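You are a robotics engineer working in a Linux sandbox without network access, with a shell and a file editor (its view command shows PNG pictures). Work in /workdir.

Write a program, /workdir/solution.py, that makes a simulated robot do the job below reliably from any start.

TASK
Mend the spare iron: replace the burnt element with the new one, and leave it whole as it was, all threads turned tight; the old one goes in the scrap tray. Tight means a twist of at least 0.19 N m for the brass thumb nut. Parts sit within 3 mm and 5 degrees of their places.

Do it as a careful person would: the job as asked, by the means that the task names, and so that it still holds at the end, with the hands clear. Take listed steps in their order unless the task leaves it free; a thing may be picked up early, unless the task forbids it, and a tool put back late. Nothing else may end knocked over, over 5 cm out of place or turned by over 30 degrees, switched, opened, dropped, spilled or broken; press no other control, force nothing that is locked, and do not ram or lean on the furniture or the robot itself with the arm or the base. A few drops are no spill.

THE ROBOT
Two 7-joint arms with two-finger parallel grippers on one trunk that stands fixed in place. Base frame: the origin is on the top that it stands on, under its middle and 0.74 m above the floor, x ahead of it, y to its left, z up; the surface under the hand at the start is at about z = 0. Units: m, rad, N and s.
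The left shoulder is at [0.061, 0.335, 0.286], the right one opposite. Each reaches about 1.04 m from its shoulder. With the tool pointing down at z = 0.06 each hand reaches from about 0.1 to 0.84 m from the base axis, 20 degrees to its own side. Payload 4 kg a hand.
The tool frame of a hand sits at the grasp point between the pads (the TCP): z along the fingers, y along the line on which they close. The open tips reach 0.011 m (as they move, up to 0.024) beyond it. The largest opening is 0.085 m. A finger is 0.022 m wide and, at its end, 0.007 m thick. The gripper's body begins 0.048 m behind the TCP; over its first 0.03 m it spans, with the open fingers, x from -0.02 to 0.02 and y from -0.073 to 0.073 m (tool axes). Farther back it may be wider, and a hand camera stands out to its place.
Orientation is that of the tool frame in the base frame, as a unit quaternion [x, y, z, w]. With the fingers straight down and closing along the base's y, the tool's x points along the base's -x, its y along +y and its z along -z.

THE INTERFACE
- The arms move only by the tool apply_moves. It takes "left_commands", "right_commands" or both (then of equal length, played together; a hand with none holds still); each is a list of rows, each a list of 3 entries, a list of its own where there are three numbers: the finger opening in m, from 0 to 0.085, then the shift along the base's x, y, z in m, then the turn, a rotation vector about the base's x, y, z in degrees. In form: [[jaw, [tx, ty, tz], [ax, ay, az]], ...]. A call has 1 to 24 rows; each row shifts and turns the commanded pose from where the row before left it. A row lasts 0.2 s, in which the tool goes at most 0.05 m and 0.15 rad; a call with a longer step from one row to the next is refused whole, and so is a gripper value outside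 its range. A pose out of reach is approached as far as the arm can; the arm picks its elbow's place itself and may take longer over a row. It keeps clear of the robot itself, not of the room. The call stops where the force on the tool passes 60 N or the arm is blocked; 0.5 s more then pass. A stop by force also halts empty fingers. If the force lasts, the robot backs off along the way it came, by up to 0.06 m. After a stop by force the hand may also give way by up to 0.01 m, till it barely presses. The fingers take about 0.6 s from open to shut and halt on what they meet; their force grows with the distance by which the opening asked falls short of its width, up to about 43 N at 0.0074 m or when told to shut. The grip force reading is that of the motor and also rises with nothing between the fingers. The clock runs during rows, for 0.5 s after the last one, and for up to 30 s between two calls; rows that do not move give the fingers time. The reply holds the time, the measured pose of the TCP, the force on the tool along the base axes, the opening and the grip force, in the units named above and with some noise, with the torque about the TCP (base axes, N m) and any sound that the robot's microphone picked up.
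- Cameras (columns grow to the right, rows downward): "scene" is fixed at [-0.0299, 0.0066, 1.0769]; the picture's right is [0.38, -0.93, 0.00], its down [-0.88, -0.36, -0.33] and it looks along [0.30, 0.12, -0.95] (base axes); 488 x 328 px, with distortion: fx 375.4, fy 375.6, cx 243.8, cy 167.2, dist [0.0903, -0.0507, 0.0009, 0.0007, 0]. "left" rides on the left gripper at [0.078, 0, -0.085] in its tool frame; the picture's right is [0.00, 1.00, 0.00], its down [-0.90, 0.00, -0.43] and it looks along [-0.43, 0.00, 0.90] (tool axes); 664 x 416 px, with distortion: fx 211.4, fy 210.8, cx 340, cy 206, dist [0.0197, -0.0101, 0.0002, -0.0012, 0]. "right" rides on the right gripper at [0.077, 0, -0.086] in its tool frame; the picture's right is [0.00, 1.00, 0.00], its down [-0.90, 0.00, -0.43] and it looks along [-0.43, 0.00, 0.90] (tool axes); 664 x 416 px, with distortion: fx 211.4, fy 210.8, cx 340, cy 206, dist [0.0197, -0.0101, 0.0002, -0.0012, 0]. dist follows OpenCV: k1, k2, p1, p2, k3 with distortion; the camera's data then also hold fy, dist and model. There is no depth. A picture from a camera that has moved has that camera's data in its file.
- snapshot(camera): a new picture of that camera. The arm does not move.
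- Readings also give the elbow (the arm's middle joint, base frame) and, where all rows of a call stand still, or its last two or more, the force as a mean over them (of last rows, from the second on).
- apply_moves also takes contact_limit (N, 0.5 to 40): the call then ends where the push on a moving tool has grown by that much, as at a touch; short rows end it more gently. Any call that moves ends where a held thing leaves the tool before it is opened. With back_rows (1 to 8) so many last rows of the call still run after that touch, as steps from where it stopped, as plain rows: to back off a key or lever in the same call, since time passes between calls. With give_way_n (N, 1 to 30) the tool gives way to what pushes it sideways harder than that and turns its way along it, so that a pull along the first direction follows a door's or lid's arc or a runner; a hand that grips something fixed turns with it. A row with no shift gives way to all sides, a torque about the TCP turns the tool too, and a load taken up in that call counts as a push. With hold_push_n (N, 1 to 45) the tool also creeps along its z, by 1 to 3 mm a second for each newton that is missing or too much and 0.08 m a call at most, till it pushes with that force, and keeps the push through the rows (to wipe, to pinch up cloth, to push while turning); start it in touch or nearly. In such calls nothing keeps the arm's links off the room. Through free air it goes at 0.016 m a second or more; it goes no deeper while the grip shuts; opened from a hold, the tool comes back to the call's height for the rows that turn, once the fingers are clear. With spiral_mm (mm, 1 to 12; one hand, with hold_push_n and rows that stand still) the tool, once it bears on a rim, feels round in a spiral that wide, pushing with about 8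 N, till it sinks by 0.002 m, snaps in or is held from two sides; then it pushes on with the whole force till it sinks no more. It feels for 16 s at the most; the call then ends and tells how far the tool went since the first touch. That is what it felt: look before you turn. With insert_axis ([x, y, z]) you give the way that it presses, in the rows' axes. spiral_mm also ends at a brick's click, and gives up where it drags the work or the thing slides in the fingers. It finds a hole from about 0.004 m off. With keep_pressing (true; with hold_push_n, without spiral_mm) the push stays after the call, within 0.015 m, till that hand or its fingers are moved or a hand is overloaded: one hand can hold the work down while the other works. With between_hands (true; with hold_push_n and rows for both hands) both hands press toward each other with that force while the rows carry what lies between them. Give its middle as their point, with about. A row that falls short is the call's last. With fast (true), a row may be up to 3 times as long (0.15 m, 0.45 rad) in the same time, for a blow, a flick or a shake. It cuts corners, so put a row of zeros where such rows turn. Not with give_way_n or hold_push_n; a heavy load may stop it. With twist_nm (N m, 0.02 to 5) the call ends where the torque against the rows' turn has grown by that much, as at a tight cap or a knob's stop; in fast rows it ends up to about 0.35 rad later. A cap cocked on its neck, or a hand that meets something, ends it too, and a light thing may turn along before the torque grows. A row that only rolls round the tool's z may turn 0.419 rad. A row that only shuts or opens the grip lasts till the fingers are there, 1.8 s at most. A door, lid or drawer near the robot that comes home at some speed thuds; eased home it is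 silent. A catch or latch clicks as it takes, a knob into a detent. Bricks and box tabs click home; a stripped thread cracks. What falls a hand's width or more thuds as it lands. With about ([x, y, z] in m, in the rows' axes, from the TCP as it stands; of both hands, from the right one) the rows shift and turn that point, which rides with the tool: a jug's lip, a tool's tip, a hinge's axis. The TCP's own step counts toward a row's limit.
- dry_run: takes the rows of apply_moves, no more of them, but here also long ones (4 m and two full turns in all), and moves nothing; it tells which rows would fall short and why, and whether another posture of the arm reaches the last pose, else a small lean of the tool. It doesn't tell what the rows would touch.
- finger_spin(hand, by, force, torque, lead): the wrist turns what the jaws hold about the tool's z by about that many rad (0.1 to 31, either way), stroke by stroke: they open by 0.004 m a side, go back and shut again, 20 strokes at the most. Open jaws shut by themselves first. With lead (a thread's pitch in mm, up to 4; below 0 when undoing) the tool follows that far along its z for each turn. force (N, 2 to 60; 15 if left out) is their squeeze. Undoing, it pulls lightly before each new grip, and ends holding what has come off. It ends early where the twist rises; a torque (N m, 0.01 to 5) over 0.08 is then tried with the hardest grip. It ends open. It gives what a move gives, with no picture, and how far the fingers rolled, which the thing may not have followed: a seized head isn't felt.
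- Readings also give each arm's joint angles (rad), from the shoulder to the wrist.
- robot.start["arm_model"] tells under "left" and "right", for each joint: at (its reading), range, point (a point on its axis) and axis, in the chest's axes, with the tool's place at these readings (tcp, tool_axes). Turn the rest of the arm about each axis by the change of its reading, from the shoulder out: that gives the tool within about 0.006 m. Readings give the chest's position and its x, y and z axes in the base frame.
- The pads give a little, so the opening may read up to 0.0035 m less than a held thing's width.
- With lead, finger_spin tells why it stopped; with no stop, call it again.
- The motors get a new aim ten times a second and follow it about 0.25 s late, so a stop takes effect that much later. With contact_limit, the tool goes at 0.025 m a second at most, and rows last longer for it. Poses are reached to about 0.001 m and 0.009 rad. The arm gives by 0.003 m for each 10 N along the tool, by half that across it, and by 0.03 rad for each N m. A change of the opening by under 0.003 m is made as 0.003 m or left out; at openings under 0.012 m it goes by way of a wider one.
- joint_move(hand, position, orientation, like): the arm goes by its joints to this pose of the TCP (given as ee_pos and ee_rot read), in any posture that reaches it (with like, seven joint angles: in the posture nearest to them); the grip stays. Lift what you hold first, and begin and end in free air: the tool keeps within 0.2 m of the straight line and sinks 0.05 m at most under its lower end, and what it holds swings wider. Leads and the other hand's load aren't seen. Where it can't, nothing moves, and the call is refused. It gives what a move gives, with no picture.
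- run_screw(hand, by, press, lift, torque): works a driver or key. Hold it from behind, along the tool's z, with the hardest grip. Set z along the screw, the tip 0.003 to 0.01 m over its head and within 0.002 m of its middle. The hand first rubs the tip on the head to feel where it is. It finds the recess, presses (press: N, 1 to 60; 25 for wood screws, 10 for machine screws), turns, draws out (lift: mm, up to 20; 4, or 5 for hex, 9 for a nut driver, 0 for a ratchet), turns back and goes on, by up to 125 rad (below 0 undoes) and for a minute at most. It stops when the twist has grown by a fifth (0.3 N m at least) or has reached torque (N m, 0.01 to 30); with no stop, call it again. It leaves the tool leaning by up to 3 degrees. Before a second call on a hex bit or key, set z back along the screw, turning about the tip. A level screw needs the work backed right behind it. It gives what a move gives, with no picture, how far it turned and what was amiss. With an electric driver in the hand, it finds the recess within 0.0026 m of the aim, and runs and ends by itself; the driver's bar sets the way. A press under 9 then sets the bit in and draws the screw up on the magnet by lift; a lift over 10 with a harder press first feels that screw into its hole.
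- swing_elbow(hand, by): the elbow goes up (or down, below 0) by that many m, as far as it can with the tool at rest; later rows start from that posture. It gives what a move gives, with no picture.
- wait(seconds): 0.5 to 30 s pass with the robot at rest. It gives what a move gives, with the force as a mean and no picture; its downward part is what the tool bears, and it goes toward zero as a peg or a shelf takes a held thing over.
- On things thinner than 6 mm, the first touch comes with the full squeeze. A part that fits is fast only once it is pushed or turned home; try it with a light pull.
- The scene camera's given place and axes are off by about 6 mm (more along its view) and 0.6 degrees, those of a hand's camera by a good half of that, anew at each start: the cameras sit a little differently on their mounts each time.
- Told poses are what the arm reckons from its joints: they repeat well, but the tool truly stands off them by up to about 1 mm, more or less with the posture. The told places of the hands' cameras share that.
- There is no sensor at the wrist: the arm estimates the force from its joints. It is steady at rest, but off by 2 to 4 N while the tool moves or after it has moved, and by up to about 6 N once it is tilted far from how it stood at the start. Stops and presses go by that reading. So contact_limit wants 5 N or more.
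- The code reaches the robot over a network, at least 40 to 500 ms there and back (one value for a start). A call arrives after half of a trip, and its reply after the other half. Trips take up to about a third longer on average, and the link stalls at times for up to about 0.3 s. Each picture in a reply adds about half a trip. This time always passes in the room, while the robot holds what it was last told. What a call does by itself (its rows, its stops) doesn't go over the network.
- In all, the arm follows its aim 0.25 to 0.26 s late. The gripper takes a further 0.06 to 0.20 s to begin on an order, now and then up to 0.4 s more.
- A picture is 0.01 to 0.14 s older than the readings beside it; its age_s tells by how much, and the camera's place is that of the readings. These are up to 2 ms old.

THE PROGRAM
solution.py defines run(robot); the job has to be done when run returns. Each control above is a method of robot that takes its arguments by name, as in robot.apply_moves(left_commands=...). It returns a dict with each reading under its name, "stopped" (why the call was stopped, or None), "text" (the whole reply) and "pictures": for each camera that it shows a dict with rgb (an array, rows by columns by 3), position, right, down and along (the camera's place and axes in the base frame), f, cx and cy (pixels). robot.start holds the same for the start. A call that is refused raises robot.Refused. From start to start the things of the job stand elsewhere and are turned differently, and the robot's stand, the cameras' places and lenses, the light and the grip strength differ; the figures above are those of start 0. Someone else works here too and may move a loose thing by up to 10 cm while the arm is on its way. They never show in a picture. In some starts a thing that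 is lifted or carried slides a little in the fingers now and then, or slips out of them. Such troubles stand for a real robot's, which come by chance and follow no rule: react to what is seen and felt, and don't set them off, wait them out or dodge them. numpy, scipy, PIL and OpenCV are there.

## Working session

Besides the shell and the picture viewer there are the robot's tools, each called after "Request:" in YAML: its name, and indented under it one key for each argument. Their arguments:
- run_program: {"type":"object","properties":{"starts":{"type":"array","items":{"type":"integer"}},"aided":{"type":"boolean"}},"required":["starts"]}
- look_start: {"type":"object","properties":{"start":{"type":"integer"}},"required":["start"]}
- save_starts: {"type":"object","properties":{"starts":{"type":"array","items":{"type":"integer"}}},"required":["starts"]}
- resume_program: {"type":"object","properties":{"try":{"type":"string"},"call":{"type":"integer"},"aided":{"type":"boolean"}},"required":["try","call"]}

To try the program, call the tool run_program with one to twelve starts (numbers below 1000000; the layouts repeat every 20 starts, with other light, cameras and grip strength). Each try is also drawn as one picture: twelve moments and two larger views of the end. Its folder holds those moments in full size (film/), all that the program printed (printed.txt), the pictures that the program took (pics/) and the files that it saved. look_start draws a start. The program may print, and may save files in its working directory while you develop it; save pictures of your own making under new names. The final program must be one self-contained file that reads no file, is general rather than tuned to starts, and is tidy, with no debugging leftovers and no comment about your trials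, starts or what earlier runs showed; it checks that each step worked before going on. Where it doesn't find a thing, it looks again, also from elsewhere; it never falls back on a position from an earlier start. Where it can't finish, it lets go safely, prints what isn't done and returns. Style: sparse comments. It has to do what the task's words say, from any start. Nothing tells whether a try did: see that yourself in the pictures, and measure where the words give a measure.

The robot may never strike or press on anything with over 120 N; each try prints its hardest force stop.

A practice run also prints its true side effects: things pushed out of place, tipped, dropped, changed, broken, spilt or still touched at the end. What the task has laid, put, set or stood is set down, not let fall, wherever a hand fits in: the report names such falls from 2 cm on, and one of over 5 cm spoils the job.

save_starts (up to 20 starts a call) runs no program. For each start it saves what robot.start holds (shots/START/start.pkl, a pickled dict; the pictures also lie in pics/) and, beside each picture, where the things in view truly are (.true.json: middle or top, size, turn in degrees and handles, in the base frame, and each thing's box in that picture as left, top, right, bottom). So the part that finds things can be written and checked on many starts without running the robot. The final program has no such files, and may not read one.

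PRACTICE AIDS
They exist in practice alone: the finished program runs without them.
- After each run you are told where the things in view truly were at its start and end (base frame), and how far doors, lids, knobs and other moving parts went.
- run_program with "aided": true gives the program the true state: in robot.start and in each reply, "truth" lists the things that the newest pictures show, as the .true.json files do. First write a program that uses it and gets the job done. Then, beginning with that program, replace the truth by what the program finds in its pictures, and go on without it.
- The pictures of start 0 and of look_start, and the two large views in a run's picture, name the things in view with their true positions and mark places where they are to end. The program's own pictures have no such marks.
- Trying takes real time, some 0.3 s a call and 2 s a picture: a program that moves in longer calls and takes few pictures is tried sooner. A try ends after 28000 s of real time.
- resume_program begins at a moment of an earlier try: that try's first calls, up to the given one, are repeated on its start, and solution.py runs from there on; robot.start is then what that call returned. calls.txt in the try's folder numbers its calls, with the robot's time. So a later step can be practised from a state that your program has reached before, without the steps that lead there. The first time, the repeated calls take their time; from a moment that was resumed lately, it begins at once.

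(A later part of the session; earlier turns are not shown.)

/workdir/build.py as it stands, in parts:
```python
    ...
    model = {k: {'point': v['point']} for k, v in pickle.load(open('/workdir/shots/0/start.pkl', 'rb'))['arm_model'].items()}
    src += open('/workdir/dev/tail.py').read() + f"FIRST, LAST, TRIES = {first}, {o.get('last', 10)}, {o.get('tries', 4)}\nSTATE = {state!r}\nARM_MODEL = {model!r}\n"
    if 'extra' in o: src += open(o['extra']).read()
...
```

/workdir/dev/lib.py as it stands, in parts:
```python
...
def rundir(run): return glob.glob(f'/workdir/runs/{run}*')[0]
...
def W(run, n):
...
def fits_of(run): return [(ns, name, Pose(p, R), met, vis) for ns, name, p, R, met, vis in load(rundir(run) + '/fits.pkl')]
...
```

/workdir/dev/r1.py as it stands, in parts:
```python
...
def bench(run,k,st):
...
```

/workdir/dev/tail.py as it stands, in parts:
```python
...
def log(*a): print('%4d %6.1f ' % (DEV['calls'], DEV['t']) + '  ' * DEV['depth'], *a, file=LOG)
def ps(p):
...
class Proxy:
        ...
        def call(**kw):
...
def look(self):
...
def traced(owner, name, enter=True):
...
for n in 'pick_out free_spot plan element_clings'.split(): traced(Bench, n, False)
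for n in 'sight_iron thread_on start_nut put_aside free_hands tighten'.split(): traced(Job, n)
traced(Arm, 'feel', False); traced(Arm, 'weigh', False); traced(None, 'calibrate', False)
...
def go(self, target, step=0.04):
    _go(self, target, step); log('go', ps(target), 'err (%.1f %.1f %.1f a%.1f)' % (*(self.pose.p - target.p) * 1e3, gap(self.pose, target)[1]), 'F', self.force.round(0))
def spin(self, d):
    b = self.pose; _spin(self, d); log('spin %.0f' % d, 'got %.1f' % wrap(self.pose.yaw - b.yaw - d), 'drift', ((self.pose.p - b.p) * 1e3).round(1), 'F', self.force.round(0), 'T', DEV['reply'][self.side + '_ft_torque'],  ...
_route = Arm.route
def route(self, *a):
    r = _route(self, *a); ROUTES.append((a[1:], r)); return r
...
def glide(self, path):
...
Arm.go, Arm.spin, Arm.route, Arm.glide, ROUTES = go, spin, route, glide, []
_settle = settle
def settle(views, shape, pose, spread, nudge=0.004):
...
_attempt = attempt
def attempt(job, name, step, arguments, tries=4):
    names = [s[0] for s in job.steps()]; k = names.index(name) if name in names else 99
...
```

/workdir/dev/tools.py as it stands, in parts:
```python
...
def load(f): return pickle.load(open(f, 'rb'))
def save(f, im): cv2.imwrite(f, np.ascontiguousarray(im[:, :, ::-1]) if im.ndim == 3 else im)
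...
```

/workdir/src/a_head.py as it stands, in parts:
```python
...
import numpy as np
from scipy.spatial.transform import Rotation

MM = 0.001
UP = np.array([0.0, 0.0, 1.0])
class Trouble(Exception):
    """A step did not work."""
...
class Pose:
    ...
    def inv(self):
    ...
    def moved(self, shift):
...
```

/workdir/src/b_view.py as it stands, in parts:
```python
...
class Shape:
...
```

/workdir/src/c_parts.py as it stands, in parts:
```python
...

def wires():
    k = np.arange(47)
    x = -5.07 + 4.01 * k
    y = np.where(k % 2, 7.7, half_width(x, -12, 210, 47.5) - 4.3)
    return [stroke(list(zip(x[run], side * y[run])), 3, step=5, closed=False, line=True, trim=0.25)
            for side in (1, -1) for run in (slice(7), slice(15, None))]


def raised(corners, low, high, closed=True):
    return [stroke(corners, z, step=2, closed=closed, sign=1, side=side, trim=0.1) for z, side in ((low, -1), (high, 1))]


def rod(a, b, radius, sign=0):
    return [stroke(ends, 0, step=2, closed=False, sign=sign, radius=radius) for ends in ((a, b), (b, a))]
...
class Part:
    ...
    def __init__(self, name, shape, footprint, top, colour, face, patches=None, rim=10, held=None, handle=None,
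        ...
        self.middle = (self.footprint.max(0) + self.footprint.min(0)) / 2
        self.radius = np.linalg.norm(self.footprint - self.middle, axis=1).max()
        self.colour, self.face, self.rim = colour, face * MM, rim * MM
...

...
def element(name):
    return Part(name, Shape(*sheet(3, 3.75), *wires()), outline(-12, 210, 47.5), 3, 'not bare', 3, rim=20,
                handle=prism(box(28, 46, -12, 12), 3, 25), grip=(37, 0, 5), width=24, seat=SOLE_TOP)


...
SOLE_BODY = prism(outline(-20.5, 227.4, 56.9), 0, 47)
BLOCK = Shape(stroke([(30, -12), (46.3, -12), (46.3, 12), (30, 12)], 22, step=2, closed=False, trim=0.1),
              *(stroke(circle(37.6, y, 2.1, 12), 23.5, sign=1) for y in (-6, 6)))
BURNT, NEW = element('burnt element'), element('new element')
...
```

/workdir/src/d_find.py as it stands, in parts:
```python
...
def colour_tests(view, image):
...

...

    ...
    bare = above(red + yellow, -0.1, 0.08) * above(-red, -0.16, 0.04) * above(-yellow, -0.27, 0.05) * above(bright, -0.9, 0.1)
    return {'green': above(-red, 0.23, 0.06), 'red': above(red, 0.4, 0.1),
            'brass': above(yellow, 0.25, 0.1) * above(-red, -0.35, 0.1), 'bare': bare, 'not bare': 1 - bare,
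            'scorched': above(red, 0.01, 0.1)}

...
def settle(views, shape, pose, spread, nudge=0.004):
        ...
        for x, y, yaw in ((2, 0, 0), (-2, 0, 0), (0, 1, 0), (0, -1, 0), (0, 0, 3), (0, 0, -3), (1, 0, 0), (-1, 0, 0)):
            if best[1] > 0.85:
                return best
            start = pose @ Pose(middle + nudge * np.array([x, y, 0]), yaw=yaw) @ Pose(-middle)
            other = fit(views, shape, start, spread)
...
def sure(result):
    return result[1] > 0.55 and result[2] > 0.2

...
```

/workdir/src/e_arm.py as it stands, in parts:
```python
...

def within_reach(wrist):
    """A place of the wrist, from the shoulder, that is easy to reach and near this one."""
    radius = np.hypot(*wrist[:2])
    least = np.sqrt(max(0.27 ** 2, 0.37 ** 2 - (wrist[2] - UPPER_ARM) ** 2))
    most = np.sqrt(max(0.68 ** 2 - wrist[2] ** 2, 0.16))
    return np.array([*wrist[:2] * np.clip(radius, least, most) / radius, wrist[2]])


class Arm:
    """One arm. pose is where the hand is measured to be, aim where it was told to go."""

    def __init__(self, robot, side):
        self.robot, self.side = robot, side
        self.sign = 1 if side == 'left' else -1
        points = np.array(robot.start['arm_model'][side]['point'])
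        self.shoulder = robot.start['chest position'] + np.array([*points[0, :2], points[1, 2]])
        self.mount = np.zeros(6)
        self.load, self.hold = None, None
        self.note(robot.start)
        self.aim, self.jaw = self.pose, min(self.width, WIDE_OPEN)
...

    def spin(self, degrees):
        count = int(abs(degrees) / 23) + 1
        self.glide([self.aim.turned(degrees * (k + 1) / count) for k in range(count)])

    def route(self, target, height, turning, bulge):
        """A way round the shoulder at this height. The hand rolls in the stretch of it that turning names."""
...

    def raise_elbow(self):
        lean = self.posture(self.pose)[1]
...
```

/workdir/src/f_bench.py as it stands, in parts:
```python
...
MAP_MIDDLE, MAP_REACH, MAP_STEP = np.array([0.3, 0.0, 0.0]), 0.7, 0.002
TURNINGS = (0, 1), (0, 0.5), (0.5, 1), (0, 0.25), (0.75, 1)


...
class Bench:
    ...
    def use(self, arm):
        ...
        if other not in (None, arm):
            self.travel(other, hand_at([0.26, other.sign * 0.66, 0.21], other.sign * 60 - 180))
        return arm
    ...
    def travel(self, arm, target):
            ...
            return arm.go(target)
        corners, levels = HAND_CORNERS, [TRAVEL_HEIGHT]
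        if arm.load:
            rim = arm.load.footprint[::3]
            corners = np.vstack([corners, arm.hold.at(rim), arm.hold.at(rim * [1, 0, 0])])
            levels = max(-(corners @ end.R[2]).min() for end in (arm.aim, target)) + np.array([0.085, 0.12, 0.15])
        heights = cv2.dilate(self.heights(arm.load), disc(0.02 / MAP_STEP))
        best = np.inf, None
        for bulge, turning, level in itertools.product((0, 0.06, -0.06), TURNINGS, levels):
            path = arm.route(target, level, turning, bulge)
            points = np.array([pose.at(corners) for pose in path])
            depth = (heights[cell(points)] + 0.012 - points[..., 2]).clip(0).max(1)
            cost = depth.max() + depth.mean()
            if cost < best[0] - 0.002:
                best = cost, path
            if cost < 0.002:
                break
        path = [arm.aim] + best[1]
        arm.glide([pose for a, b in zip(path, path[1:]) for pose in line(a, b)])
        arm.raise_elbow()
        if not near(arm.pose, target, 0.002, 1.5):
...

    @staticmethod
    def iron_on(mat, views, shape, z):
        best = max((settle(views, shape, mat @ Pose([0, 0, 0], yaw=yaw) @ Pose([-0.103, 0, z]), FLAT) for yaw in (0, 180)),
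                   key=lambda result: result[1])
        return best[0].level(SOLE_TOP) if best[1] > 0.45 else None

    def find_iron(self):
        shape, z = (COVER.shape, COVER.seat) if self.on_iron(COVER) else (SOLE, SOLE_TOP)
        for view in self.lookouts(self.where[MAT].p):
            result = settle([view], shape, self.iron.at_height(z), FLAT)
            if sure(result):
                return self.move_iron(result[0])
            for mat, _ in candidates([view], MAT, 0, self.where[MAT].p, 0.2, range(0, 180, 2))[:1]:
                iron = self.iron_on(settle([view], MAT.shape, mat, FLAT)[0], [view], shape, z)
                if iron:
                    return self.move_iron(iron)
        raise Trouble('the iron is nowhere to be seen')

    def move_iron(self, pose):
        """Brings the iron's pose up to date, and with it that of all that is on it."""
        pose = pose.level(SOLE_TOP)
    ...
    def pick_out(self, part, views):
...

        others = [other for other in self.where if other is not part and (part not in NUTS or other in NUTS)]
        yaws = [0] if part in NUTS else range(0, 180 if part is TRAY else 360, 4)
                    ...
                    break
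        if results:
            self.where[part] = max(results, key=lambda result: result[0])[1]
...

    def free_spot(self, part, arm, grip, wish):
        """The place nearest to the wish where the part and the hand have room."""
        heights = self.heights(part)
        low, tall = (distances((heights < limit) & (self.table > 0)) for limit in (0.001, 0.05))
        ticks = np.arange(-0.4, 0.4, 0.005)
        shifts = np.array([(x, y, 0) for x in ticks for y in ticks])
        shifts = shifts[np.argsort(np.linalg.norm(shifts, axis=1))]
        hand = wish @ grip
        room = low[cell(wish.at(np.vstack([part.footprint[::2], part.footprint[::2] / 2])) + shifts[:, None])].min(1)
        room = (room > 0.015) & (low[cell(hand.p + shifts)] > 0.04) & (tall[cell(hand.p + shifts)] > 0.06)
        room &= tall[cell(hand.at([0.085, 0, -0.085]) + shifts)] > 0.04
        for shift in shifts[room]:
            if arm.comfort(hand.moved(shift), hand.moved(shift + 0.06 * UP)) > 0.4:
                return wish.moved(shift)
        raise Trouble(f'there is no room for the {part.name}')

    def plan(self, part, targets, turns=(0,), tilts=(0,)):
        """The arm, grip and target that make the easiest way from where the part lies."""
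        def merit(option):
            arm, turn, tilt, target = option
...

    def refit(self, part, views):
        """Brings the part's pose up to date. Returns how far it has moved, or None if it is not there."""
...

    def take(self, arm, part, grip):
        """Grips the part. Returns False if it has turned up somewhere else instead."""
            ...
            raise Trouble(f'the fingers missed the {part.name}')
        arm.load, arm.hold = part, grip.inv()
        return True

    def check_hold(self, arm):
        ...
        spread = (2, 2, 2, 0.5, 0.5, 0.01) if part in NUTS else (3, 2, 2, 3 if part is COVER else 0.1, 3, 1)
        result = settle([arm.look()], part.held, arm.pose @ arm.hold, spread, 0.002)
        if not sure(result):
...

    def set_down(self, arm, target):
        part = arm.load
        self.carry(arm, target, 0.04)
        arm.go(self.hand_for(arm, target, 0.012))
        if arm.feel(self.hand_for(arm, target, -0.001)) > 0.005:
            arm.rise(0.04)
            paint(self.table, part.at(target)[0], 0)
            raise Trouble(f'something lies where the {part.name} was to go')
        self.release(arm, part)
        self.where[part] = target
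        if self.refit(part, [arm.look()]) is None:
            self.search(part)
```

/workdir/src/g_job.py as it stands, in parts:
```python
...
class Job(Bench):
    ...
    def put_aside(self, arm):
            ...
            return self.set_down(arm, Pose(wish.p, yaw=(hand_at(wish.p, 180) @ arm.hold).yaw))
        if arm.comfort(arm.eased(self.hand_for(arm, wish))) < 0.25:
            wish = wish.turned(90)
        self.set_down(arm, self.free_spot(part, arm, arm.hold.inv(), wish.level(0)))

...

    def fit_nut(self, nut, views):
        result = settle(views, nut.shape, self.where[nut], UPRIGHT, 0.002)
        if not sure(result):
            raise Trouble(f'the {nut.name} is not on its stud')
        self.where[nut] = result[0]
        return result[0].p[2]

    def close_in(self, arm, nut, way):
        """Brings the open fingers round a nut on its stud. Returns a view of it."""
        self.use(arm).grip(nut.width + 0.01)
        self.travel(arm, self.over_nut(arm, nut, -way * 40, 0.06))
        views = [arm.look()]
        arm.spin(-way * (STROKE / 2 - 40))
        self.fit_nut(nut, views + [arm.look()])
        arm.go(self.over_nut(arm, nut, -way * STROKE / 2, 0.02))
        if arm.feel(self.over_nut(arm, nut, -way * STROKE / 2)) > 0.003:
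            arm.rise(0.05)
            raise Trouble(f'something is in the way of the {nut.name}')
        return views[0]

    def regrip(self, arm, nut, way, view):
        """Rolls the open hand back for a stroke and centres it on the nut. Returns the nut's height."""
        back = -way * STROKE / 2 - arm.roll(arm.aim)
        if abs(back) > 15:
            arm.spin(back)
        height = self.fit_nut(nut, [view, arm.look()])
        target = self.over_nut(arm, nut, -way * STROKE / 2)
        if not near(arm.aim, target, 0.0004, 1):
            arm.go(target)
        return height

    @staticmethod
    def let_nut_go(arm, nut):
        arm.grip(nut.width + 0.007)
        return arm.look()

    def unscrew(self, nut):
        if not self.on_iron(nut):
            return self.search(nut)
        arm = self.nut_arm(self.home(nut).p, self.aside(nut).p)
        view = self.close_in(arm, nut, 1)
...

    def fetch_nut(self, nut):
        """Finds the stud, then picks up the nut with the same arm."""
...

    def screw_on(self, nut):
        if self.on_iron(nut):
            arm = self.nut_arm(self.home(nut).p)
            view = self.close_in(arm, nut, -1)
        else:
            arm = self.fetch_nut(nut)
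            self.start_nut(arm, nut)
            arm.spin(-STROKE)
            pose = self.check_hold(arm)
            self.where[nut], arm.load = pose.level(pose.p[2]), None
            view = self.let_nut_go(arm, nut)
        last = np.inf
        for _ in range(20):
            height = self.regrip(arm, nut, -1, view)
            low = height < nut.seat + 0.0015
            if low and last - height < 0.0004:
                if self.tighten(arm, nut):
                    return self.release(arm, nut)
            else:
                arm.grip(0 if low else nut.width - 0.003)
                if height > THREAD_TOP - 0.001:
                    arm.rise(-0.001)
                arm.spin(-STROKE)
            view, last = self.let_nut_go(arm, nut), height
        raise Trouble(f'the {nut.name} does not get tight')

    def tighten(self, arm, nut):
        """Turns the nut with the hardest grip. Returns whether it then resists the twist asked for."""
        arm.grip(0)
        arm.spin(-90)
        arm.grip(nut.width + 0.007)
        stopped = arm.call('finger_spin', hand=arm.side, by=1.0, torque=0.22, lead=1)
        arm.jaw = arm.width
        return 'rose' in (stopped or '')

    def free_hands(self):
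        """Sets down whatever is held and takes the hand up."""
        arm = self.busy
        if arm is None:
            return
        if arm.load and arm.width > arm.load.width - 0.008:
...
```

View /workdir/v/a.png

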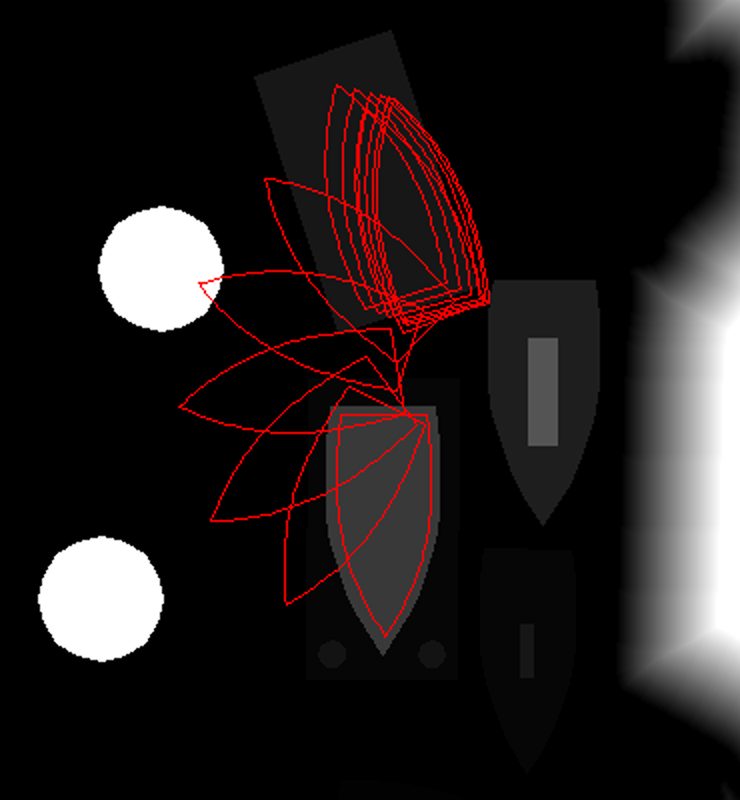

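```bash
cd /workdir && cat > dev/m5.py <<'E'
exec(open('/workdir/dev/lib.py').read())
def wires2(runs):
    k = np.arange(47); x = -5.07 + 4.01 * k
    y = np.where(k % 2, 7.7, half_width(x, -12, 210, 47.5) - 4.3)
    return [stroke(list(zip(x[run], side * y[run])), 3, step=5, closed=False, line=True, trim=0.25) for side in (1, -1) for run in runs]
blk=[stroke([(30, -12), (46.3, -12), (46.3, 12), (30, 12)], 22, step=2, closed=False, trim=0.1)]
pins=[stroke(circle(37.6, y, 2.1, 12), 23.5, sign=1) for y in (-6, 6)]
V_={'old':NEW.shape,'short':Shape(*sheet(3,3.75),*wires2([slice(7),slice(15,20)])),
 'short+pins':Shape(*sheet(3,3.75),*wires2([slice(7),slice(15,20)]),*pins),
 'gap':Shape(*sheet(3,3.75),*wires2([slice(7),slice(15,20),slice(36,None)]))}
for run in ('020_start7','023_start0','023_start2','023_start7','023_start11'):
    seen=set()
    for ns,name,p,met,vis in fits_of(run):
        if 'element' in name and met>.5 and len(ns)==1 and ns[0] not in seen:
            seen.add(ns[0]); v=W(run,ns[0]); s=''
            for k,sh in V_.items():
                r=fit([v],sh,p,LEVEL); bad=max((lambda q:q[1]*(np.linalg.norm(q[0].p-r[0].p)>.003))(fit([v],sh,p@Pose([d,0,0]),LEVEL)) for d in (.008,-.008))
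                d=p.inv()@r[0]; s+=' | %.2f/%.2f v%.2f %4.1f %4.1f %5.2f'%(r[1],bad,r[2],*d.p[[0,2]]*1e3,d.yaw)
            print(run[-7:],ns[0],name[:5],'w%.0f'%(v.opening*1e3),s)
E
python dev/m5.py
```

```text
_start7 2 new e w85  | 0.77/0.59 v0.83 -0.2 -0.3  0.02 | 0.86/0.63 v0.72  0.2 -0.1 -0.05 | 0.84/0.57 v0.74 -0.1 -0.1  0.00 | 0.85/0.61 v0.75 -0.1 -0.3  0.02
_start7 65 burnt w46  | 0.78/0.56 v0.77  0.1  0.6 -0.06 | 0.93/0.59 v0.68  0.1  0.7 -0.05 | 0.83/0.53 v0.71  0.1  0.7 -0.05 | 0.94/0.58 v0.68  0.1  0.6 -0.05
_start7 66 burnt w46  | 0.73/0.51 v0.67  0.4  0.8 -0.53 | 0.88/0.54 v0.58  0.5  0.9 -0.50 | 0.76/0.46 v0.62  0.4  0.9 -0.50 | 0.89/0.57 v0.52  0.4  0.9 -0.50
_start7 67 burnt w46  | 0.73/0.53 v0.67 -0.0 -0.1  0.01 | 0.89/0.58 v0.58  0.1 -0.0  0.00 | 0.79/0.51 v0.63  0.0 -0.0 -0.01 | 0.90/0.56 v0.53  0.0 -0.0  0.00
_start7 69 burnt w24  | 0.71/0.55 v0.58 -0.0 -0.0  0.00 | 0.88/0.59 v0.44  0.1  0.1 -0.00 | 0.73/0.52 v0.49  0.0  0.1  0.00 | 0.89/0.59 v0.40  0.0  0.0  0.00
_start7 71 burnt w24  | 0.66/0.53 v0.57 -0.0 -0.0  0.00 | 0.81/0.55 v0.43  0.1  0.1  0.03 | 0.81/0.46 v0.48  0.1  0.2  0.04 | 0.80/0.54 v0.39  0.1  0.1  0.02
_start7 72 burnt w38  | 0.77/0.58 v0.73  0.0  0.3 -0.01 | 0.93/0.59 v0.61  0.1  0.4 -0.03 | 0.84/0.52 v0.65  0.1  0.4 -0.03 | 0.94/0.60 v0.62  0.0  0.3 -0.02
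_start0 2 new e w85  | 0.73/0.62 v0.82 -0.2 -0.6 -0.02 | 0.80/0.70 v0.71  0.4 -0.2 -0.12 | 0.80/0.62 v0.74  0.1 -0.3 -0.09 | 0.79/0.66 v0.75 -0.1 -0.6 -0.03
_start0 65 burnt w46  | 0.67/0.50 v0.86 -0.1  0.1 -0.00 | 0.89/0.64 v0.76 -0.1  0.2  0.01 | 0.88/0.56 v0.79 -0.1  0.2  0.00 | 0.82/0.60 v0.79 -0.1  0.1  0.01
_start0 66 burnt w46  | 0.63/0.52 v0.77 -0.0  0.1 -0.01 | 0.79/0.71 v0.65 -0.0  0.1  0.02 | 0.77/0.60 v0.69 -0.1  0.2  0.02 | 0.79/0.64 v0.70 -0.0  0.1 -0.01
_start0 67 burnt w24  | 0.77/0.48 v0.48  0.0 -0.0 -0.00 | 0.95/0.65 v0.55  0.0 -0.0 -0.00 | 0.90/0.61 v0.59 -0.0  0.1 -0.00 | 0.83/0.61 v0.60  0.0 -0.0 -0.00
_start0 72 burnt w24  | 0.53/0.45 v0.48  0.1 -0.1  0.15 | 0.60/0.52 v0.55  0.1 -0.2  0.16 | 0.50/0.41 v0.59  0.1 -0.2  0.16 | 0.57/0.47 v0.59  0.1 -0.2  0.14
_start0 73 burnt w24  | 0.53/0.47 v0.48  0.1 -0.2  0.15 | 0.59/0.53 v0.55  0.1 -0.2  0.16 | 0.49/0.44 v0.59  0.1 -0.2  0.16 | 0.55/0.48 v0.59  0.1 -0.2  0.14
_start2 7 new e w85  | 0.71/0.61 v0.77  0.0 -0.1 -0.00 | 0.82/0.71 v0.62  0.0  0.1 -0.05 | 0.82/0.65 v0.66  0.1  0.1 -0.10 | 0.79/0.65 v0.67  0.1 -0.0 -0.02
_start2 68 burnt w46  | 0.52/0.37 v0.75 -0.1  0.2 -0.00 | 0.82/0.55 v0.60 -0.1  0.2 -0.01 | 0.80/0.49 v0.64 -0.1  0.2 -0.01 | 0.74/0.50 v0.65 -0.1  0.2 -0.01
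_start2 78 burnt w46  | 0.53/0.38 v0.77 -0.1  0.2  0.00 | 0.86/0.55 v0.61 -0.1  0.2 -0.00 | 0.83/0.47 v0.65 -0.1  0.2 -0.00 | 0.75/0.50 v0.66 -0.1  0.2 -0.00
_start2 88 burnt w46  | 0.54/0.38 v0.76 -0.1  0.2 -0.00 | 0.83/0.57 v0.62 -0.1  0.2 -0.01 | 0.81/0.48 v0.65 -0.1  0.2 -0.01 | 0.76/0.50 v0.66 -0.1  0.2 -0.01
_start7 2 new e w85  | 0.75/0.57 v0.83 -0.2 -0.4  0.03 | 0.86/0.64 v0.72  0.3 -0.2 -0.04 | 0.83/0.58 v0.75 -0.0 -0.1 -0.00 | 0.84/0.61 v0.76 -0.2 -0.4  0.02
_start7 65 burnt w46  | 0.78/0.57 v0.77 -0.0 -0.0  0.00 | 0.94/0.57 v0.68  0.1  0.1 -0.01 | 0.86/0.50 v0.71  0.1  0.1  0.01 | 0.95/0.60 v0.68  0.0  0.0  0.01
_start7 66 burnt w46  | 0.73/0.52 v0.67 -0.0 -0.0  0.01 | 0.90/0.55 v0.58  0.1  0.0  0.04 | 0.78/0.46 v0.63  0.0  0.0  0.04 | 0.90/0.55 v0.53  0.0  0.0  0.03
_start7 67 burnt w24  | 0.71/0.55 v0.58 -0.0  0.0 -0.00 | 0.90/0.60 v0.43  0.1  0.1  0.01 | 0.74/0.51 v0.49  0.0  0.1  0.03 | 0.90/0.60 v0.39  0.0  0.0  0.01
_start7 69 burnt w24  | 0.70/0.51 v0.58 -0.0  0.0 -0.00 | 0.89/0.54 v0.43  0.1  0.1  0.02 | 0.79/0.46 v0.49  0.1  0.2  0.05 | 0.88/0.56 v0.39  0.1  0.1  0.02
_start7 70 burnt w38  | 0.76/0.56 v0.73 -0.0 -0.0  0.00 | 0.92/0.61 v0.61  0.1  0.1 -0.01 | 0.83/0.55 v0.65  0.0  0.1 -0.01 | 0.93/0.60 v0.62 -0.0 -0.0 -0.00
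_start7 71 new e w46  | 0.90/0.65 v0.84  0.0 -0.0 -0.00 | 0.99/0.61 v0.74 -0.0  0.1 -0.00 | 0.94/0.56 v0.77  0.0  0.1 -0.01 | 0.96/0.54 v0.77  0.0  0.0 -0.00
_start7 72 new e w46  | 0.95/0.75 v0.57 -0.0  0.0 -0.01 | 0.95/0.76 v0.45 -0.0  0.1 -0.03 | 0.93/0.63 v0.51 -0.0  0.1 -0.03 | 0.96/0.75 v0.41 -0.0  0.1 -0.03
_start7 73 new e w24  | 0.85/0.75 v0.34 -0.0  0.0  0.02 | 0.91/0.74 v0.32 -0.0  0.0  0.01 | 0.92/0.58 v0.39  0.0 -0.1  0.02 | 0.91/0.74 v0.29 -0.0  0.0  0.01
_start7 76 new e w24  | 0.71/0.57 v0.34  0.0 -0.0 -0.03 | 0.90/0.71 v0.32  0.0 -0.1 -0.01 | 0.93/0.60 v0.39  0.1 -0.2  0.01 | 0.83/0.71 v0.30  0.1 -0.2 -0.01
_start7 77 new e w24  | 0.69/0.57 v0.34 -0.0  0.0  0.02 | 0.87/0.75 v0.32  0.1 -0.2  0.01 | 0.90/0.65 v0.39  0.1 -0.3 -0.01 | 0.82/0.75 v0.29  0.2 -0.5 -0.02
_start7 78 new e w24  | 0.68/0.59 v0.34  0.0 -0.0 -0.02 | 0.87/0.72 v0.32  0.0 -0.1 -0.01 | 0.90/0.62 v0.39 -0.0  0.0 -0.02 | 0.85/0.72 v0.29  0.1 -0.3 -0.01
_start7 79 new e w38  | 0.80/0.63 v0.75 -0.0  0.0 -0.00 | 0.88/0.59 v0.67 -0.0  0.2 -0.01 | 0.84/0.54 v0.70 -0.0  0.2 -0.01 | 0.85/0.57 v0.71 -0.0  0.1 -0.00
start11 2 new e w85  | 0.66/0.58 v0.82 -0.1 -0.1  0.00 | 0.77/0.64 v0.71  0.1  0.1  0.01 | 0.72/0.56 v0.73 -0.1 -0.1  0.08 | 0.74/0.62 v0.74 -0.1 -0.1  0.00
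start11 67 burnt w46  | 0.79/0.63 v0.81 -0.1  0.2 -0.00 | 0.91/0.68 v0.69 -0.1  0.3  0.00 | 0.87/0.60 v0.72 -0.1  0.4  0.00 | 0.93/0.68 v0.73 -0.1  0.2  0.01
start11 68 burnt w46  | 0.79/0.59 v0.83 -0.0  0.1  0.00 | 0.93/0.57 v0.72 -0.1  0.2  0.01 | 0.89/0.53 v0.74 -0.1  0.2  0.01 | 0.93/0.61 v0.75 -0.0  0.1  0.01
start11 69 burnt w46  | 0.71/0.60 v0.51 -0.0  0.0  0.01 | 0.84/0.68 v0.44 -0.0  0.1  0.01 | 0.81/0.56 v0.49 -0.0  0.1  0.01 | 0.84/0.68 v0.38 -0.0  0.1  0.01
start11 70 burnt w24  | 0.74/0.64 v0.30 -0.0  0.0 -0.02 | 0.91/0.82 v0.32  0.0 -0.0 -0.01 | 0.86/0.66 v0.38  0.0 -0.0 -0.02 | 0.91/0.82 v0.28  0.0 -0.0 -0.01
start11 72 burnt w24  | 0.78/0.63 v0.29  0.0 -0.0  0.00 | 0.98/0.77 v0.32  0.0 -0.0  0.00 | 0.92/0.67 v0.38  0.0 -0.0  0.00 | 0.98/0.77 v0.28  0.0 -0.0  0.00
start11 73 burnt w38  | 0.80/0.59 v0.73 -0.1  0.1 -0.00 | 0.94/0.60 v0.65 -0.1  0.2  0.00 | 0.90/0.53 v0.69 -0.1  0.3 -0.00 | 0.95/0.64 v0.69 -0.1  0.1  0.00
start11 74 new e w46  | 1.00/0.81 v0.74 -0.1  0.2 -0.00 | 1.00/0.68 v0.59 -0.1  0.3 -0.00 | 0.94/0.62 v0.63 -0.1  0.3 -0.00 | 1.00/0.70 v0.64 -0.1  0.2 -0.00
start11 75 new e w46  | 0.99/0.86 v0.46 -0.0  0.1 -0.00 | 0.98/0.78 v0.39 -0.1  0.2 -0.00 | 0.92/0.64 v0.46 -0.0  0.2  0.01 | 0.98/0.78 v0.34 -0.1  0.2 -0.00
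start11 76 new e w24  | 0.94/0.80 v0.26  0.0 -0.0  0.02 | 1.00/0.83 v0.31  0.0 -0.0  0.01 | 0.90/0.64 v0.37  0.0 -0.1  0.00 | 1.00/0.83 v0.27  0.0 -0.0  0.01
start11 79 new e w24  | 0.95/0.82 v0.26  0.0 -0.0  0.00 | 0.98/0.86 v0.31  0.0 -0.0 -0.01 | 0.88/0.66 v0.38  0.0 -0.1  0.00 | 0.98/0.86 v0.27  0.0 -0.0 -0.01
start11 80 new e w24  | 0.96/0.75 v0.26 -0.0  0.0  0.00 | 1.00/0.77 v0.31  0.0 -0.0 -0.01 | 0.90/0.60 v0.37  0.0 -0.1 -0.01 | 1.00/0.77 v0.27  0.0 -0.0 -0.01
start11 81 new e w24  | 0.92/0.75 v0.26 -0.0  0.0 -0.01 | 0.96/0.79 v0.31  0.0 -0.0 -0.01 | 0.87/0.62 v0.37  0.0 -0.1 -0.01 | 0.96/0.79 v0.27  0.0 -0.0 -0.01
start11 82 new e w38  | 0.97/0.80 v0.64 -0.1  0.2  0.01 | 0.95/0.66 v0.51 -0.1  0.4  0.01 | 0.89/0.58 v0.56 -0.1  0.4 -0.00 | 0.96/0.69 v0.56 -0.1  0.2  0.01
```

```bash
cd /workdir && cat > dev/ed.py <<'E'
def sub(f, a, b):
    f = '/workdir/src/' + [n for n in __import__('os').listdir('/workdir/src') if n.startswith(f + '_')][0]
    s = open(f).read(); assert s.count(a) == 1, (f, s.count(a), a); open(f, 'w').write(s.replace(a, b))
def swap(f, start, end, new):
    """Replaces from the text start up to (not including) the text end."""
    f = '/workdir/src/' + [n for n in __import__('os').listdir('/workdir/src') if n.startswith(f + '_')][0]
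    s = open(f).read(); assert s.count(start) == 1, (f, start); a = s.index(start); b = s.index(end, a + 1) if end else len(s)
    open(f, 'w').write(s[:a] + new + s[b:])
E
python - <<'E'
import sys; sys.path.insert(0,'/workdir/dev')
from ed import *
sub('a','from scipy.spatial.transform import Rotation\n','from scipy.spatial.transform import Rotation, Slerp\n')
swap('c','def wires():','def raised(','''def wires():
    k = np.arange(20)
    x = -5.07 + 4.01 * k
    y = np.where(k % 2, 7.7, half_width(x, -12, 210, 47.5) - 4.3)
    return [stroke(list(zip(x[run], side * y[run])), 3, step=5, closed=False, line=True, trim=0.25)
            for side in (1, -1) for run in (slice(7), slice(15, None))]


def pins():
    return [stroke(circle(37.6, y, 2.1, 12), 23.5, sign=1) for y in (-6, 6)]


''')
sub('c',"Shape(*sheet(3, 3.75), *wires()), outline(-12, 210, 47.5), 3, 'not bare', 3, rim=20,\n                handle=",
 "Shape(*sheet(3, 3.75), *wires(), *pins()), outline(-12, 210, 47.5), 3, 'not bare', 3,\n                rim=20, handle=")
sub('c',""" trim=0.1),
              *(stroke(circle(37.6, y, 2.1, 12), 23.5, sign=1) for y in (-6, 6)))""",""" trim=0.1), *pins())""")
sub('c',"""        self.radius = np.linalg""","""        border = stroke(footprint, 0, step=6)[0]
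        self.spots = np.vstack([border[::2], (border[::4] + self.middle) / 2, self.footprint[len(footprint) // 2]])
        self.radius = np.linalg""")
sub('d',"""            if best[1] > 0.85:
                return best
""","""            if best[1] > 0.8:
                return best
            if abs(yaw) > 10 * spread[5]:
                continue
""")
sub('d',"return result[1] > 0.55 and","return result[1] > 0.58 and")
sub('d',"""'bare': bare, 'not bare': 1 - bare,
            'scorched': above(red, 0.01, 0.1)}""","""'scorched': above(red, 0.01, 0.1),
            'bare': bare, 'not bare': (1 - bare) * (1 - green)}""")
sub('d',"""    return {'green': above(-red, 0.23, 0.06), ""","""    green = above(-red, 0.23, 0.06)
    return {'green': green, """)

swap('e','def within_reach(','class Arm:','''def within_reach(wrist):
    """Places of the wrist, from the shoulder, that are easy to reach and near these."""
    x, y, z = wrist.T
    least = np.sqrt(np.maximum(0.27 ** 2, 0.37 ** 2 - (z - UPPER_ARM) ** 2))
    most = np.sqrt(np.maximum(0.68 ** 2 - z ** 2, 0.16))
    scale = np.clip(np.hypot(x, y), least, most) / np.hypot(x, y)
    return np.array([x * scale, y * scale, z]).T


def rows_along(places, turns):
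    """Poses along a finely sampled way, a row's length apart."""
    angles = np.degrees((turns[1:] * turns[:-1].inv()).magnitude())
    effort = np.cumsum([0, *np.maximum(np.linalg.norm(np.diff(places, axis=0), axis=1) / 0.038, angles / 7) + 1e-6])
    marks = np.linspace(0, effort[-1], int(effort[-1]) + 2)
    points = np.array([np.interp(marks, effort, column) for column in places.T]).T
    return [Pose(point, R) for point, R in zip(points, Slerp(effort, turns)(marks).as_matrix())]


''')
swap('e','    def route(','    def raise_elbow','''    def route(self, target, height, detour):
        """The hand's places and orientations on a way round the shoulder at this height.

        detour moves two points of the straight way: the wrist along x, y and z, and the roll.
        """
        roll = self.roll(self.aim)
        roll += 360 * round((-self.sign * np.degrees(self.joints[6]) - roll) / 360)
        knots = np.linspace([*self.wrist(self.aim), roll], [*self.wrist(target), self.roll(target)], 4)
        knots[1:3] = (knots[1:3] + detour).clip([0.1, -1, -1, -165], [1, 1, 1, 165])
        s = np.linspace(0, 1, 91)
        way = np.array([np.interp(s, np.linspace(0, 1, 4), column) for column in knots.T]).T
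        leans = Slerp([0, 1], Rotation.from_matrix([end.turned(-end.yaw).R for end in (self.aim, target)]))(s)
        way[:, 2] = np.maximum(way[:, 2], height - HAND * leans.apply(UP)[:, 2] - self.shoulder[2])
        wrists = within_reach(way[:, :3])
        turns = Rotation.from_rotvec(np.outer(azimuth(wrists.T) + way[:, 3] - 180, UP), degrees=True) * leans
        return self.shoulder + wrists + HAND * turns.apply(UP), turns

''')
sub('e',"self.load, self.hold = None, None","self.load, self.hold, self.origin = None, None, None")

sub('f',"TURNINGS = (0, 1), (0, 0.5), (0.5, 1), (0, 0.25), (0.75, 1)\n",
 "DETOURS = np.random.default_rng(0).normal(size=(300, 2, 4)) * np.linspace(0, [[0.1, 0.1, 0, 90]] * 2, 300)\n")
sub('f',"other.sign * 0.66, 0.21]","other.sign * 0.66, 0.24]")
swap('f','        corners, levels = HAND_CORNERS','        arm.raise_elbow()','''        corners, levels = HAND_CORNERS, [TRAVEL_HEIGHT]
        if arm.load:
            corners = np.vstack([corners, arm.hold.at(arm.load.spots)])
            levels = max(-(corners @ end.R[2]).min() for end in (arm.aim, target)) + np.array([0.085, 0.12, 0.15])
        heights = cv2.dilate(self.heights(arm.load), disc(0.025 / MAP_STEP))
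        best = np.inf, None, None
        for detour, level in itertools.product(DETOURS, levels):
            places, turns = arm.route(target, level, detour)
            points = places[:, None] + corners @ turns.inv().as_matrix()
            depth = (heights[cell(points)] + 0.012 - points[..., 2]).clip(0).max(1).sum()
            if depth < 0.9 * best[0]:
                best = depth, places, turns
            if depth < 0.01:
                break
        path = [arm.aim] + rows_along(*best[1:])
        arm.glide([pose for a, b in zip(path, path[1:]) for pose in line(a, b)])
''')
swap('f','        others = [other for other in self.where if','        if results:','''        others = [other for other in self.where if other not in (part, MAT) and (part not in NUTS or other in NUTS)
                  and (other is not TRAY or part is not BURNT)]
        yaws = [0] if part in NUTS else range(0, 180 if part is TRAY else 360, 4)
        results = []
        for z in (0.005, part.seat) if part in NUTS else (0,):
            for pose, score in candidates(self.hide(views, others), part, z, MAP_MIDDLE, 0.6, yaws):
                view = max(views, key=clarity)
                result = self.match(part, [view], pose) if score > 0.35 else (pose, 0, 0)
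                if sure(result) and result[2] > 0.35 and not self.mistaken(part, result[0], view):
                    results.append((score + result[1], result[0]))
                    if score + result[1] > 1.4:
                        break
''')
swap('f','    def free_spot(','    def plan(','''    def free_spot(self, part, arm, grip, wish):
        """The place nearest to the wish where the part and the hand have room."""
        heights = self.heights(part)
        low, tall = (distances((heights < limit) & (self.table > 0)) for limit in (0.001, 0.05))
        ticks = np.arange(-0.5, 0.5, 0.005)
        shifts = np.array([(x, y, 0) for x in ticks for y in ticks if abs(x) < 0.3])
        shifts = shifts[np.argsort(np.linalg.norm(shifts, axis=1))]
        for turn in (0, 45, -45, 90, -90, 180):
            place = wish @ Pose(part.middle, yaw=turn) @ Pose(-part.middle)
            hand = place @ grip
            room = low[cell(place.at(part.spots) + shifts[:, None])].min(1) > 0.015
            room &= (low[cell(hand.p + shifts)] > 0.04) & (tall[cell(hand.p + shifts)] > 0.06)
            room &= tall[cell(hand.at([0.085, 0, -0.085]) + shifts)] > 0.04
            for shift in shifts[room]:
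                if arm.comfort(hand.moved(shift), hand.moved(shift + 0.06 * UP)) > 0.3:
                    return place.moved(shift)
        raise Trouble(f'there is no room for the {part.name}')

''')
swap('f','    def refit(','    def take(','''    @staticmethod
    def match(part, views, pose):
        """Fits the part as lying flat, or else as leaning on something. Returns what fit does."""
        result = settle(views, part.shape, pose, UPRIGHT if part in NUTS else LEVEL)
        if 0.25 < result[1] < 0.7 and part not in NUTS:
            loose = settle(views, part.shape, pose, LOOSE)
            result = loose if loose[1] > result[1] + 0.12 else result
        pose = result[0] if result[0].tilt > 2 else result[0].level(result[0].at(part.grip * [1, 1, 0])[2])
        return pose, *result[1:]

    def refit(self, part, views):
        """Brings the part's pose up to date. Returns how far it has moved, or None if it is not there."""
        before = self.where[part]
        result = self.match(part, views, before)
        if not sure(result):
            return None
        self.where[part] = result[0]
        return apart(part, before, result[0])

''')
sub('f',"""        arm.load, arm.hold = part, grip.inv()
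        return True""","""        arm.load, arm.hold, arm.origin = part, grip.inv(), self.where[part]
        return True""")
sub('f',"arm.pose @ arm.hold, spread, 0.002)","arm.pose @ arm.hold, spread, 0.003)")
swap('f','    def set_down(',None,'''    def set_down(self, arm, target):
        part = arm.load
        self.carry(arm, target, 0.04)
        arm.go(self.hand_for(arm, target, 0.037))
        if arm.feel(self.hand_for(arm, target, -0.001)) > 0.005:
            paint(self.table, part.at(target)[0], 0)
            raise Trouble(f'something lies where the {part.name} was to go')
        self.release(arm, part)
        self.where[part] = target
        if self.refit(part, [arm.look()]) is None:
            self.search(part)
''')

sub('g',"""        if arm.comfort(arm.eased(self.hand_for(arm, wish))) < 0.25:
            wish = wish.turned(90)
        self.set_down(arm, self.free_spot(part, arm, arm.hold.inv(), wish.level(0)))""","""        self.set_down(arm, self.free_spot(part, arm, arm.hold.inv(), wish))""")
swap('g','    def fit_nut(','    def fetch_nut(','''    def fit_nut(self, nut, views):
        result = settle(views, nut.shape, self.where[nut], UPRIGHT, 0.002)
        if result[1] < 0.45:
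            raise Trouble(f'the {nut.name} is not on its stud')
        self.where[nut] = result[0]
        return result[0].p[2]

    def close_in(self, arm, nut, way):
        """Brings the open fingers round a nut on its stud."""
        self.use(arm).grip(nut.width + 0.01)
        self.travel(arm, self.over_nut(arm, nut, -way * 40, 0.06))
        view = arm.look()
        arm.spin(-way * (STROKE / 2 - 40))
        self.fit_nut(nut, [view, arm.look()])
        arm.go(self.over_nut(arm, nut, -way * STROKE / 2, 0.02))
        if arm.feel(self.over_nut(arm, nut, -way * STROKE / 2)) > 0.003:
            arm.rise(0.05)
            raise Trouble(f'something is in the way of the {nut.name}')

    def regrip(self, arm, nut, way):
        """Rolls the open hand back for a stroke. Returns the nut's height.

        The hand keeps its place unless the nut is well off it: following every reading would drag the iron along.
        """
        arm.grip(nut.width + 0.007)
        back = -way * STROKE / 2 - arm.roll(arm.aim)
        if abs(back) > 15:
            arm.spin(back)
        height = self.fit_nut(nut, [arm.look()])
        shift = self.over_nut(arm, nut, 0).p - arm.aim.p
        shift[:2] *= np.hypot(*shift[:2]) > 0.0025
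        if np.linalg.norm(shift) > 0.001:
            arm.go(arm.aim.moved(shift))
        return height

    def unscrew(self, nut):
        if not self.on_iron(nut):
            return
        arm = self.nut_arm(self.home(nut).p, self.aside(nut).p)
        self.close_in(arm, nut, 1)
        first = height = self.regrip(arm, nut, 1)
        for count in range(20):
            arm.grip(0 if height < first + 0.001 else nut.width - 0.003)
            arm.spin(STROKE)
            if count >= 8 and self.comes_off(arm):
                break
            height = self.regrip(arm, nut, 1)
        else:
            raise Trouble(f'the {nut.name} does not come off')
        arm.load, arm.hold, arm.origin = nut, grip_on(nut).inv(), self.where[nut]
        self.lift(arm)
        self.put_aside(arm)

    @staticmethod
    def comes_off(arm):
        """Pulls lightly at the nut."""
        arm.grip(0)
        before, weight = arm.pose, arm.weigh()
        arm.rise(0.003)
        if weight - arm.weigh() < 4 and arm.pose.p[2] - before.p[2] > 0.002:
            return True
        arm.rise(-0.003)
        return False

''')
swap('g','    def screw_on(','def attempt(','''    def screw_on(self, nut):
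        if self.on_iron(nut):
            arm = self.nut_arm(self.home(nut).p)
            self.close_in(arm, nut, -1)
        else:
            arm = self.fetch_nut(nut)
            self.start_nut(arm, nut)
            arm.spin(-STROKE)
            pose = self.check_hold(arm)
            self.where[nut], arm.load = pose.level(pose.p[2]), None
        heights = [np.inf, np.inf]
        for _ in range(24):
            heights.append(self.regrip(arm, nut, -1))
            if heights[-1] < nut.seat + 0.003 and heights[-2] - heights[-1] < 0.0003:
                if self.tighten(arm, nut):
                    return self.release(arm, nut)
                continue
            arm.grip(nut.width - 0.003)
            press = 0.001 * (heights[-1] > THREAD_TOP - 0.001)
            arm.spin(-STROKE, -press)
        raise Trouble(f'the {nut.name} does not get tight')

    @staticmethod
    def tighten(arm, nut):
        """Turns the nut with the hardest grip. Returns whether it then resists the twist asked for."""
        arm.grip(0)
        arm.spin(-90)
        arm.grip(nut.width + 0.007)
        stopped = arm.call('finger_spin', hand=arm.side, by=1.0, torque=0.22, lead=1)
        arm.jaw = arm.width
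        return 'rose' in (stopped or '')

    def free_hands(self):
        """Sets down whatever is held and takes the hand up."""
        arm = self.busy
        if arm is None:
            return
        if arm.load:
            try:
                arm.check_load()
                arm.rise(max(0.0, STUD_TOP + 0.015 - (arm.pose @ arm.hold).p[2]), 0.008)
                self.put_aside(arm)
            except Trouble:
                self.give_up_load(arm)
        arm.grip(max(arm.jaw, min(arm.width + 0.008, WIDE_OPEN)))
        arm.rise(max(0.0, TRAVEL_HEIGHT - arm.aim.p[2]))

    def give_up_load(self, arm):
        """Lowers a load that cannot be made out until it touches, and lets it go."""
        part = arm.load
        if part and arm.width > part.width - 0.008:
            spot = self.free_spot(part, arm, arm.hold.inv(), (arm.pose @ arm.hold).level(0))
            self.travel(arm, self.hand_for(arm, spot, 0.06))
            arm.feel(self.hand_for(arm, spot))
            self.release(arm, part)
        elif part:
            self.where[part], arm.load = arm.origin, None

    def recover(self):
        self.free_hands()
        if self.iron:
            self.find_iron()


''')
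swap('e','    def spin(','    def route(','''    def spin(self, degrees, rise=0.0):
        count = int(abs(degrees) / 23) + 1
        self.glide([self.aim.turned(degrees * (k + 1) / count).moved(rise * UP) for k in range(count)])

''')
sub('g',"""        heights = [np.inf, np.inf]
        for _ in range(24):
            heights.append(self.regrip(arm, nut, -1))
            if heights[-1] < nut.seat + 0.003 and heights[-2] - heights[-1] < 0.0003:
                if self.tighten(arm, nut):
                    return self.release(arm, nut)
                continue
            arm.grip(nut.width - 0.003)
            press = 0.001 * (heights[-1] > THREAD_TOP - 0.001)
            arm.spin(-STROKE, -press)
""","""        height = np.inf
        for count in range(24):
            last, height = height, self.regrip(arm, nut, -1)
            stalled = last - height < 0.0003
            if stalled and height < nut.seat + 0.003:
                if self.tighten(arm, nut):
                    return self.release(arm, nut)
            else:
                arm.grip(nut.width - 0.003)
                if stalled or not count:
                    arm.rise(-0.001)
                arm.spin(-STROKE)
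""")
swap('e','    def spin(','    def route(','''    def spin(self, degrees):
        count = int(abs(degrees) / 23) + 1
        self.glide([self.aim.turned(degrees * (k + 1) / count) for k in range(count)])

''')
s=open('/workdir/dev/tail.py').read()
a=s.index("_route = Arm.route"); b=s.index("_settle = settle")
s=s[:a]+'''_route, _rows_along, ROUTES = Arm.route, rows_along, []
def route(self, *a):
    r = _route(self, *a); ROUTES.append((a[1], r[0], self)); return r
def rows_along(places, turns):
    r = _rows_along(places, turns); k = [i for i, x in enumerate(ROUTES) if x[1] is places][0]; loc = sys._getframe(1).f_locals
    if len(ROUTES) > 3 or ROUTES[k][2].load: log('route', ROUTES[k][2].side, '%.3f' % ROUTES[k][0], k, 'of', len(ROUTES), 'rows', len(r), 'cost %.3f' % loc['best'][0])
    del ROUTES[:]; return r
Arm.go, Arm.spin, Arm.route = go, spin, route
'''+s[b:]
s=s.replace("put_aside free_hands tighten'.split(): traced(Job, n)","put_aside free_hands give_up_load'.split(): traced(Job, n)")
open('/workdir/dev/tail.py','w').write(s)
E
cat > dev/r2.py <<'E'
__name__='x'; exec(open('/workdir/dev/r1.py').read())
import time
job=bench('023_start0',5,0); arm=job.arms[1]; d=load(rundir('023_start0')+'/v067.pkl')
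arm.aim=arm.pose=Pose(d['p'],d['R']); arm.joints=d['q']; arm.load=BURNT; arm.hold=grip_on(BURNT,0,-15).inv()
target=job.hand_for(arm,Pose([.2949,.3237,.004],yaw=108.65),.05)
got=[]; arm.glide=got.extend; arm.raise_elbow=lambda:0; arm.go=lambda t:0
t=time.process_time(); job.travel(arm,target); print(time.process_time()-t,len(got),max(gap(a,b) for a,b in zip(got,got[1:])),max(gap(a,b)[1] for a,b in zip(got,got[1:])))
h=job.heights(BURNT); im=np.dstack([(h/0.3*255).clip(0,255).astype(np.uint8)]*3)
for p in got[::3]:
    q=(p@arm.hold).at(BURNT.footprint); cv2.polylines(im,[np.stack(cell(q)[::-1],1).astype(np.int32)],True,(255,0,0))
t=time.process_time(); print(ps(job.free_spot(BURNT,arm,arm.hold.inv(),job.aside(BURNT))),time.process_time()-t, len(BURNT.spots))
save('v/a.png',up(np.ascontiguousarray(im[250:650,150:520][::-1]),1.5))
E
python dev/r2.py
```

```text
0.5044420769999999 27 (np.float64(0.037522864365461435), np.float64(3.0554709391701436)) 6.91215522120031
(311.5 -312.7 0.0 y-90.11 t0.00) 0.1737428139999999 72
```

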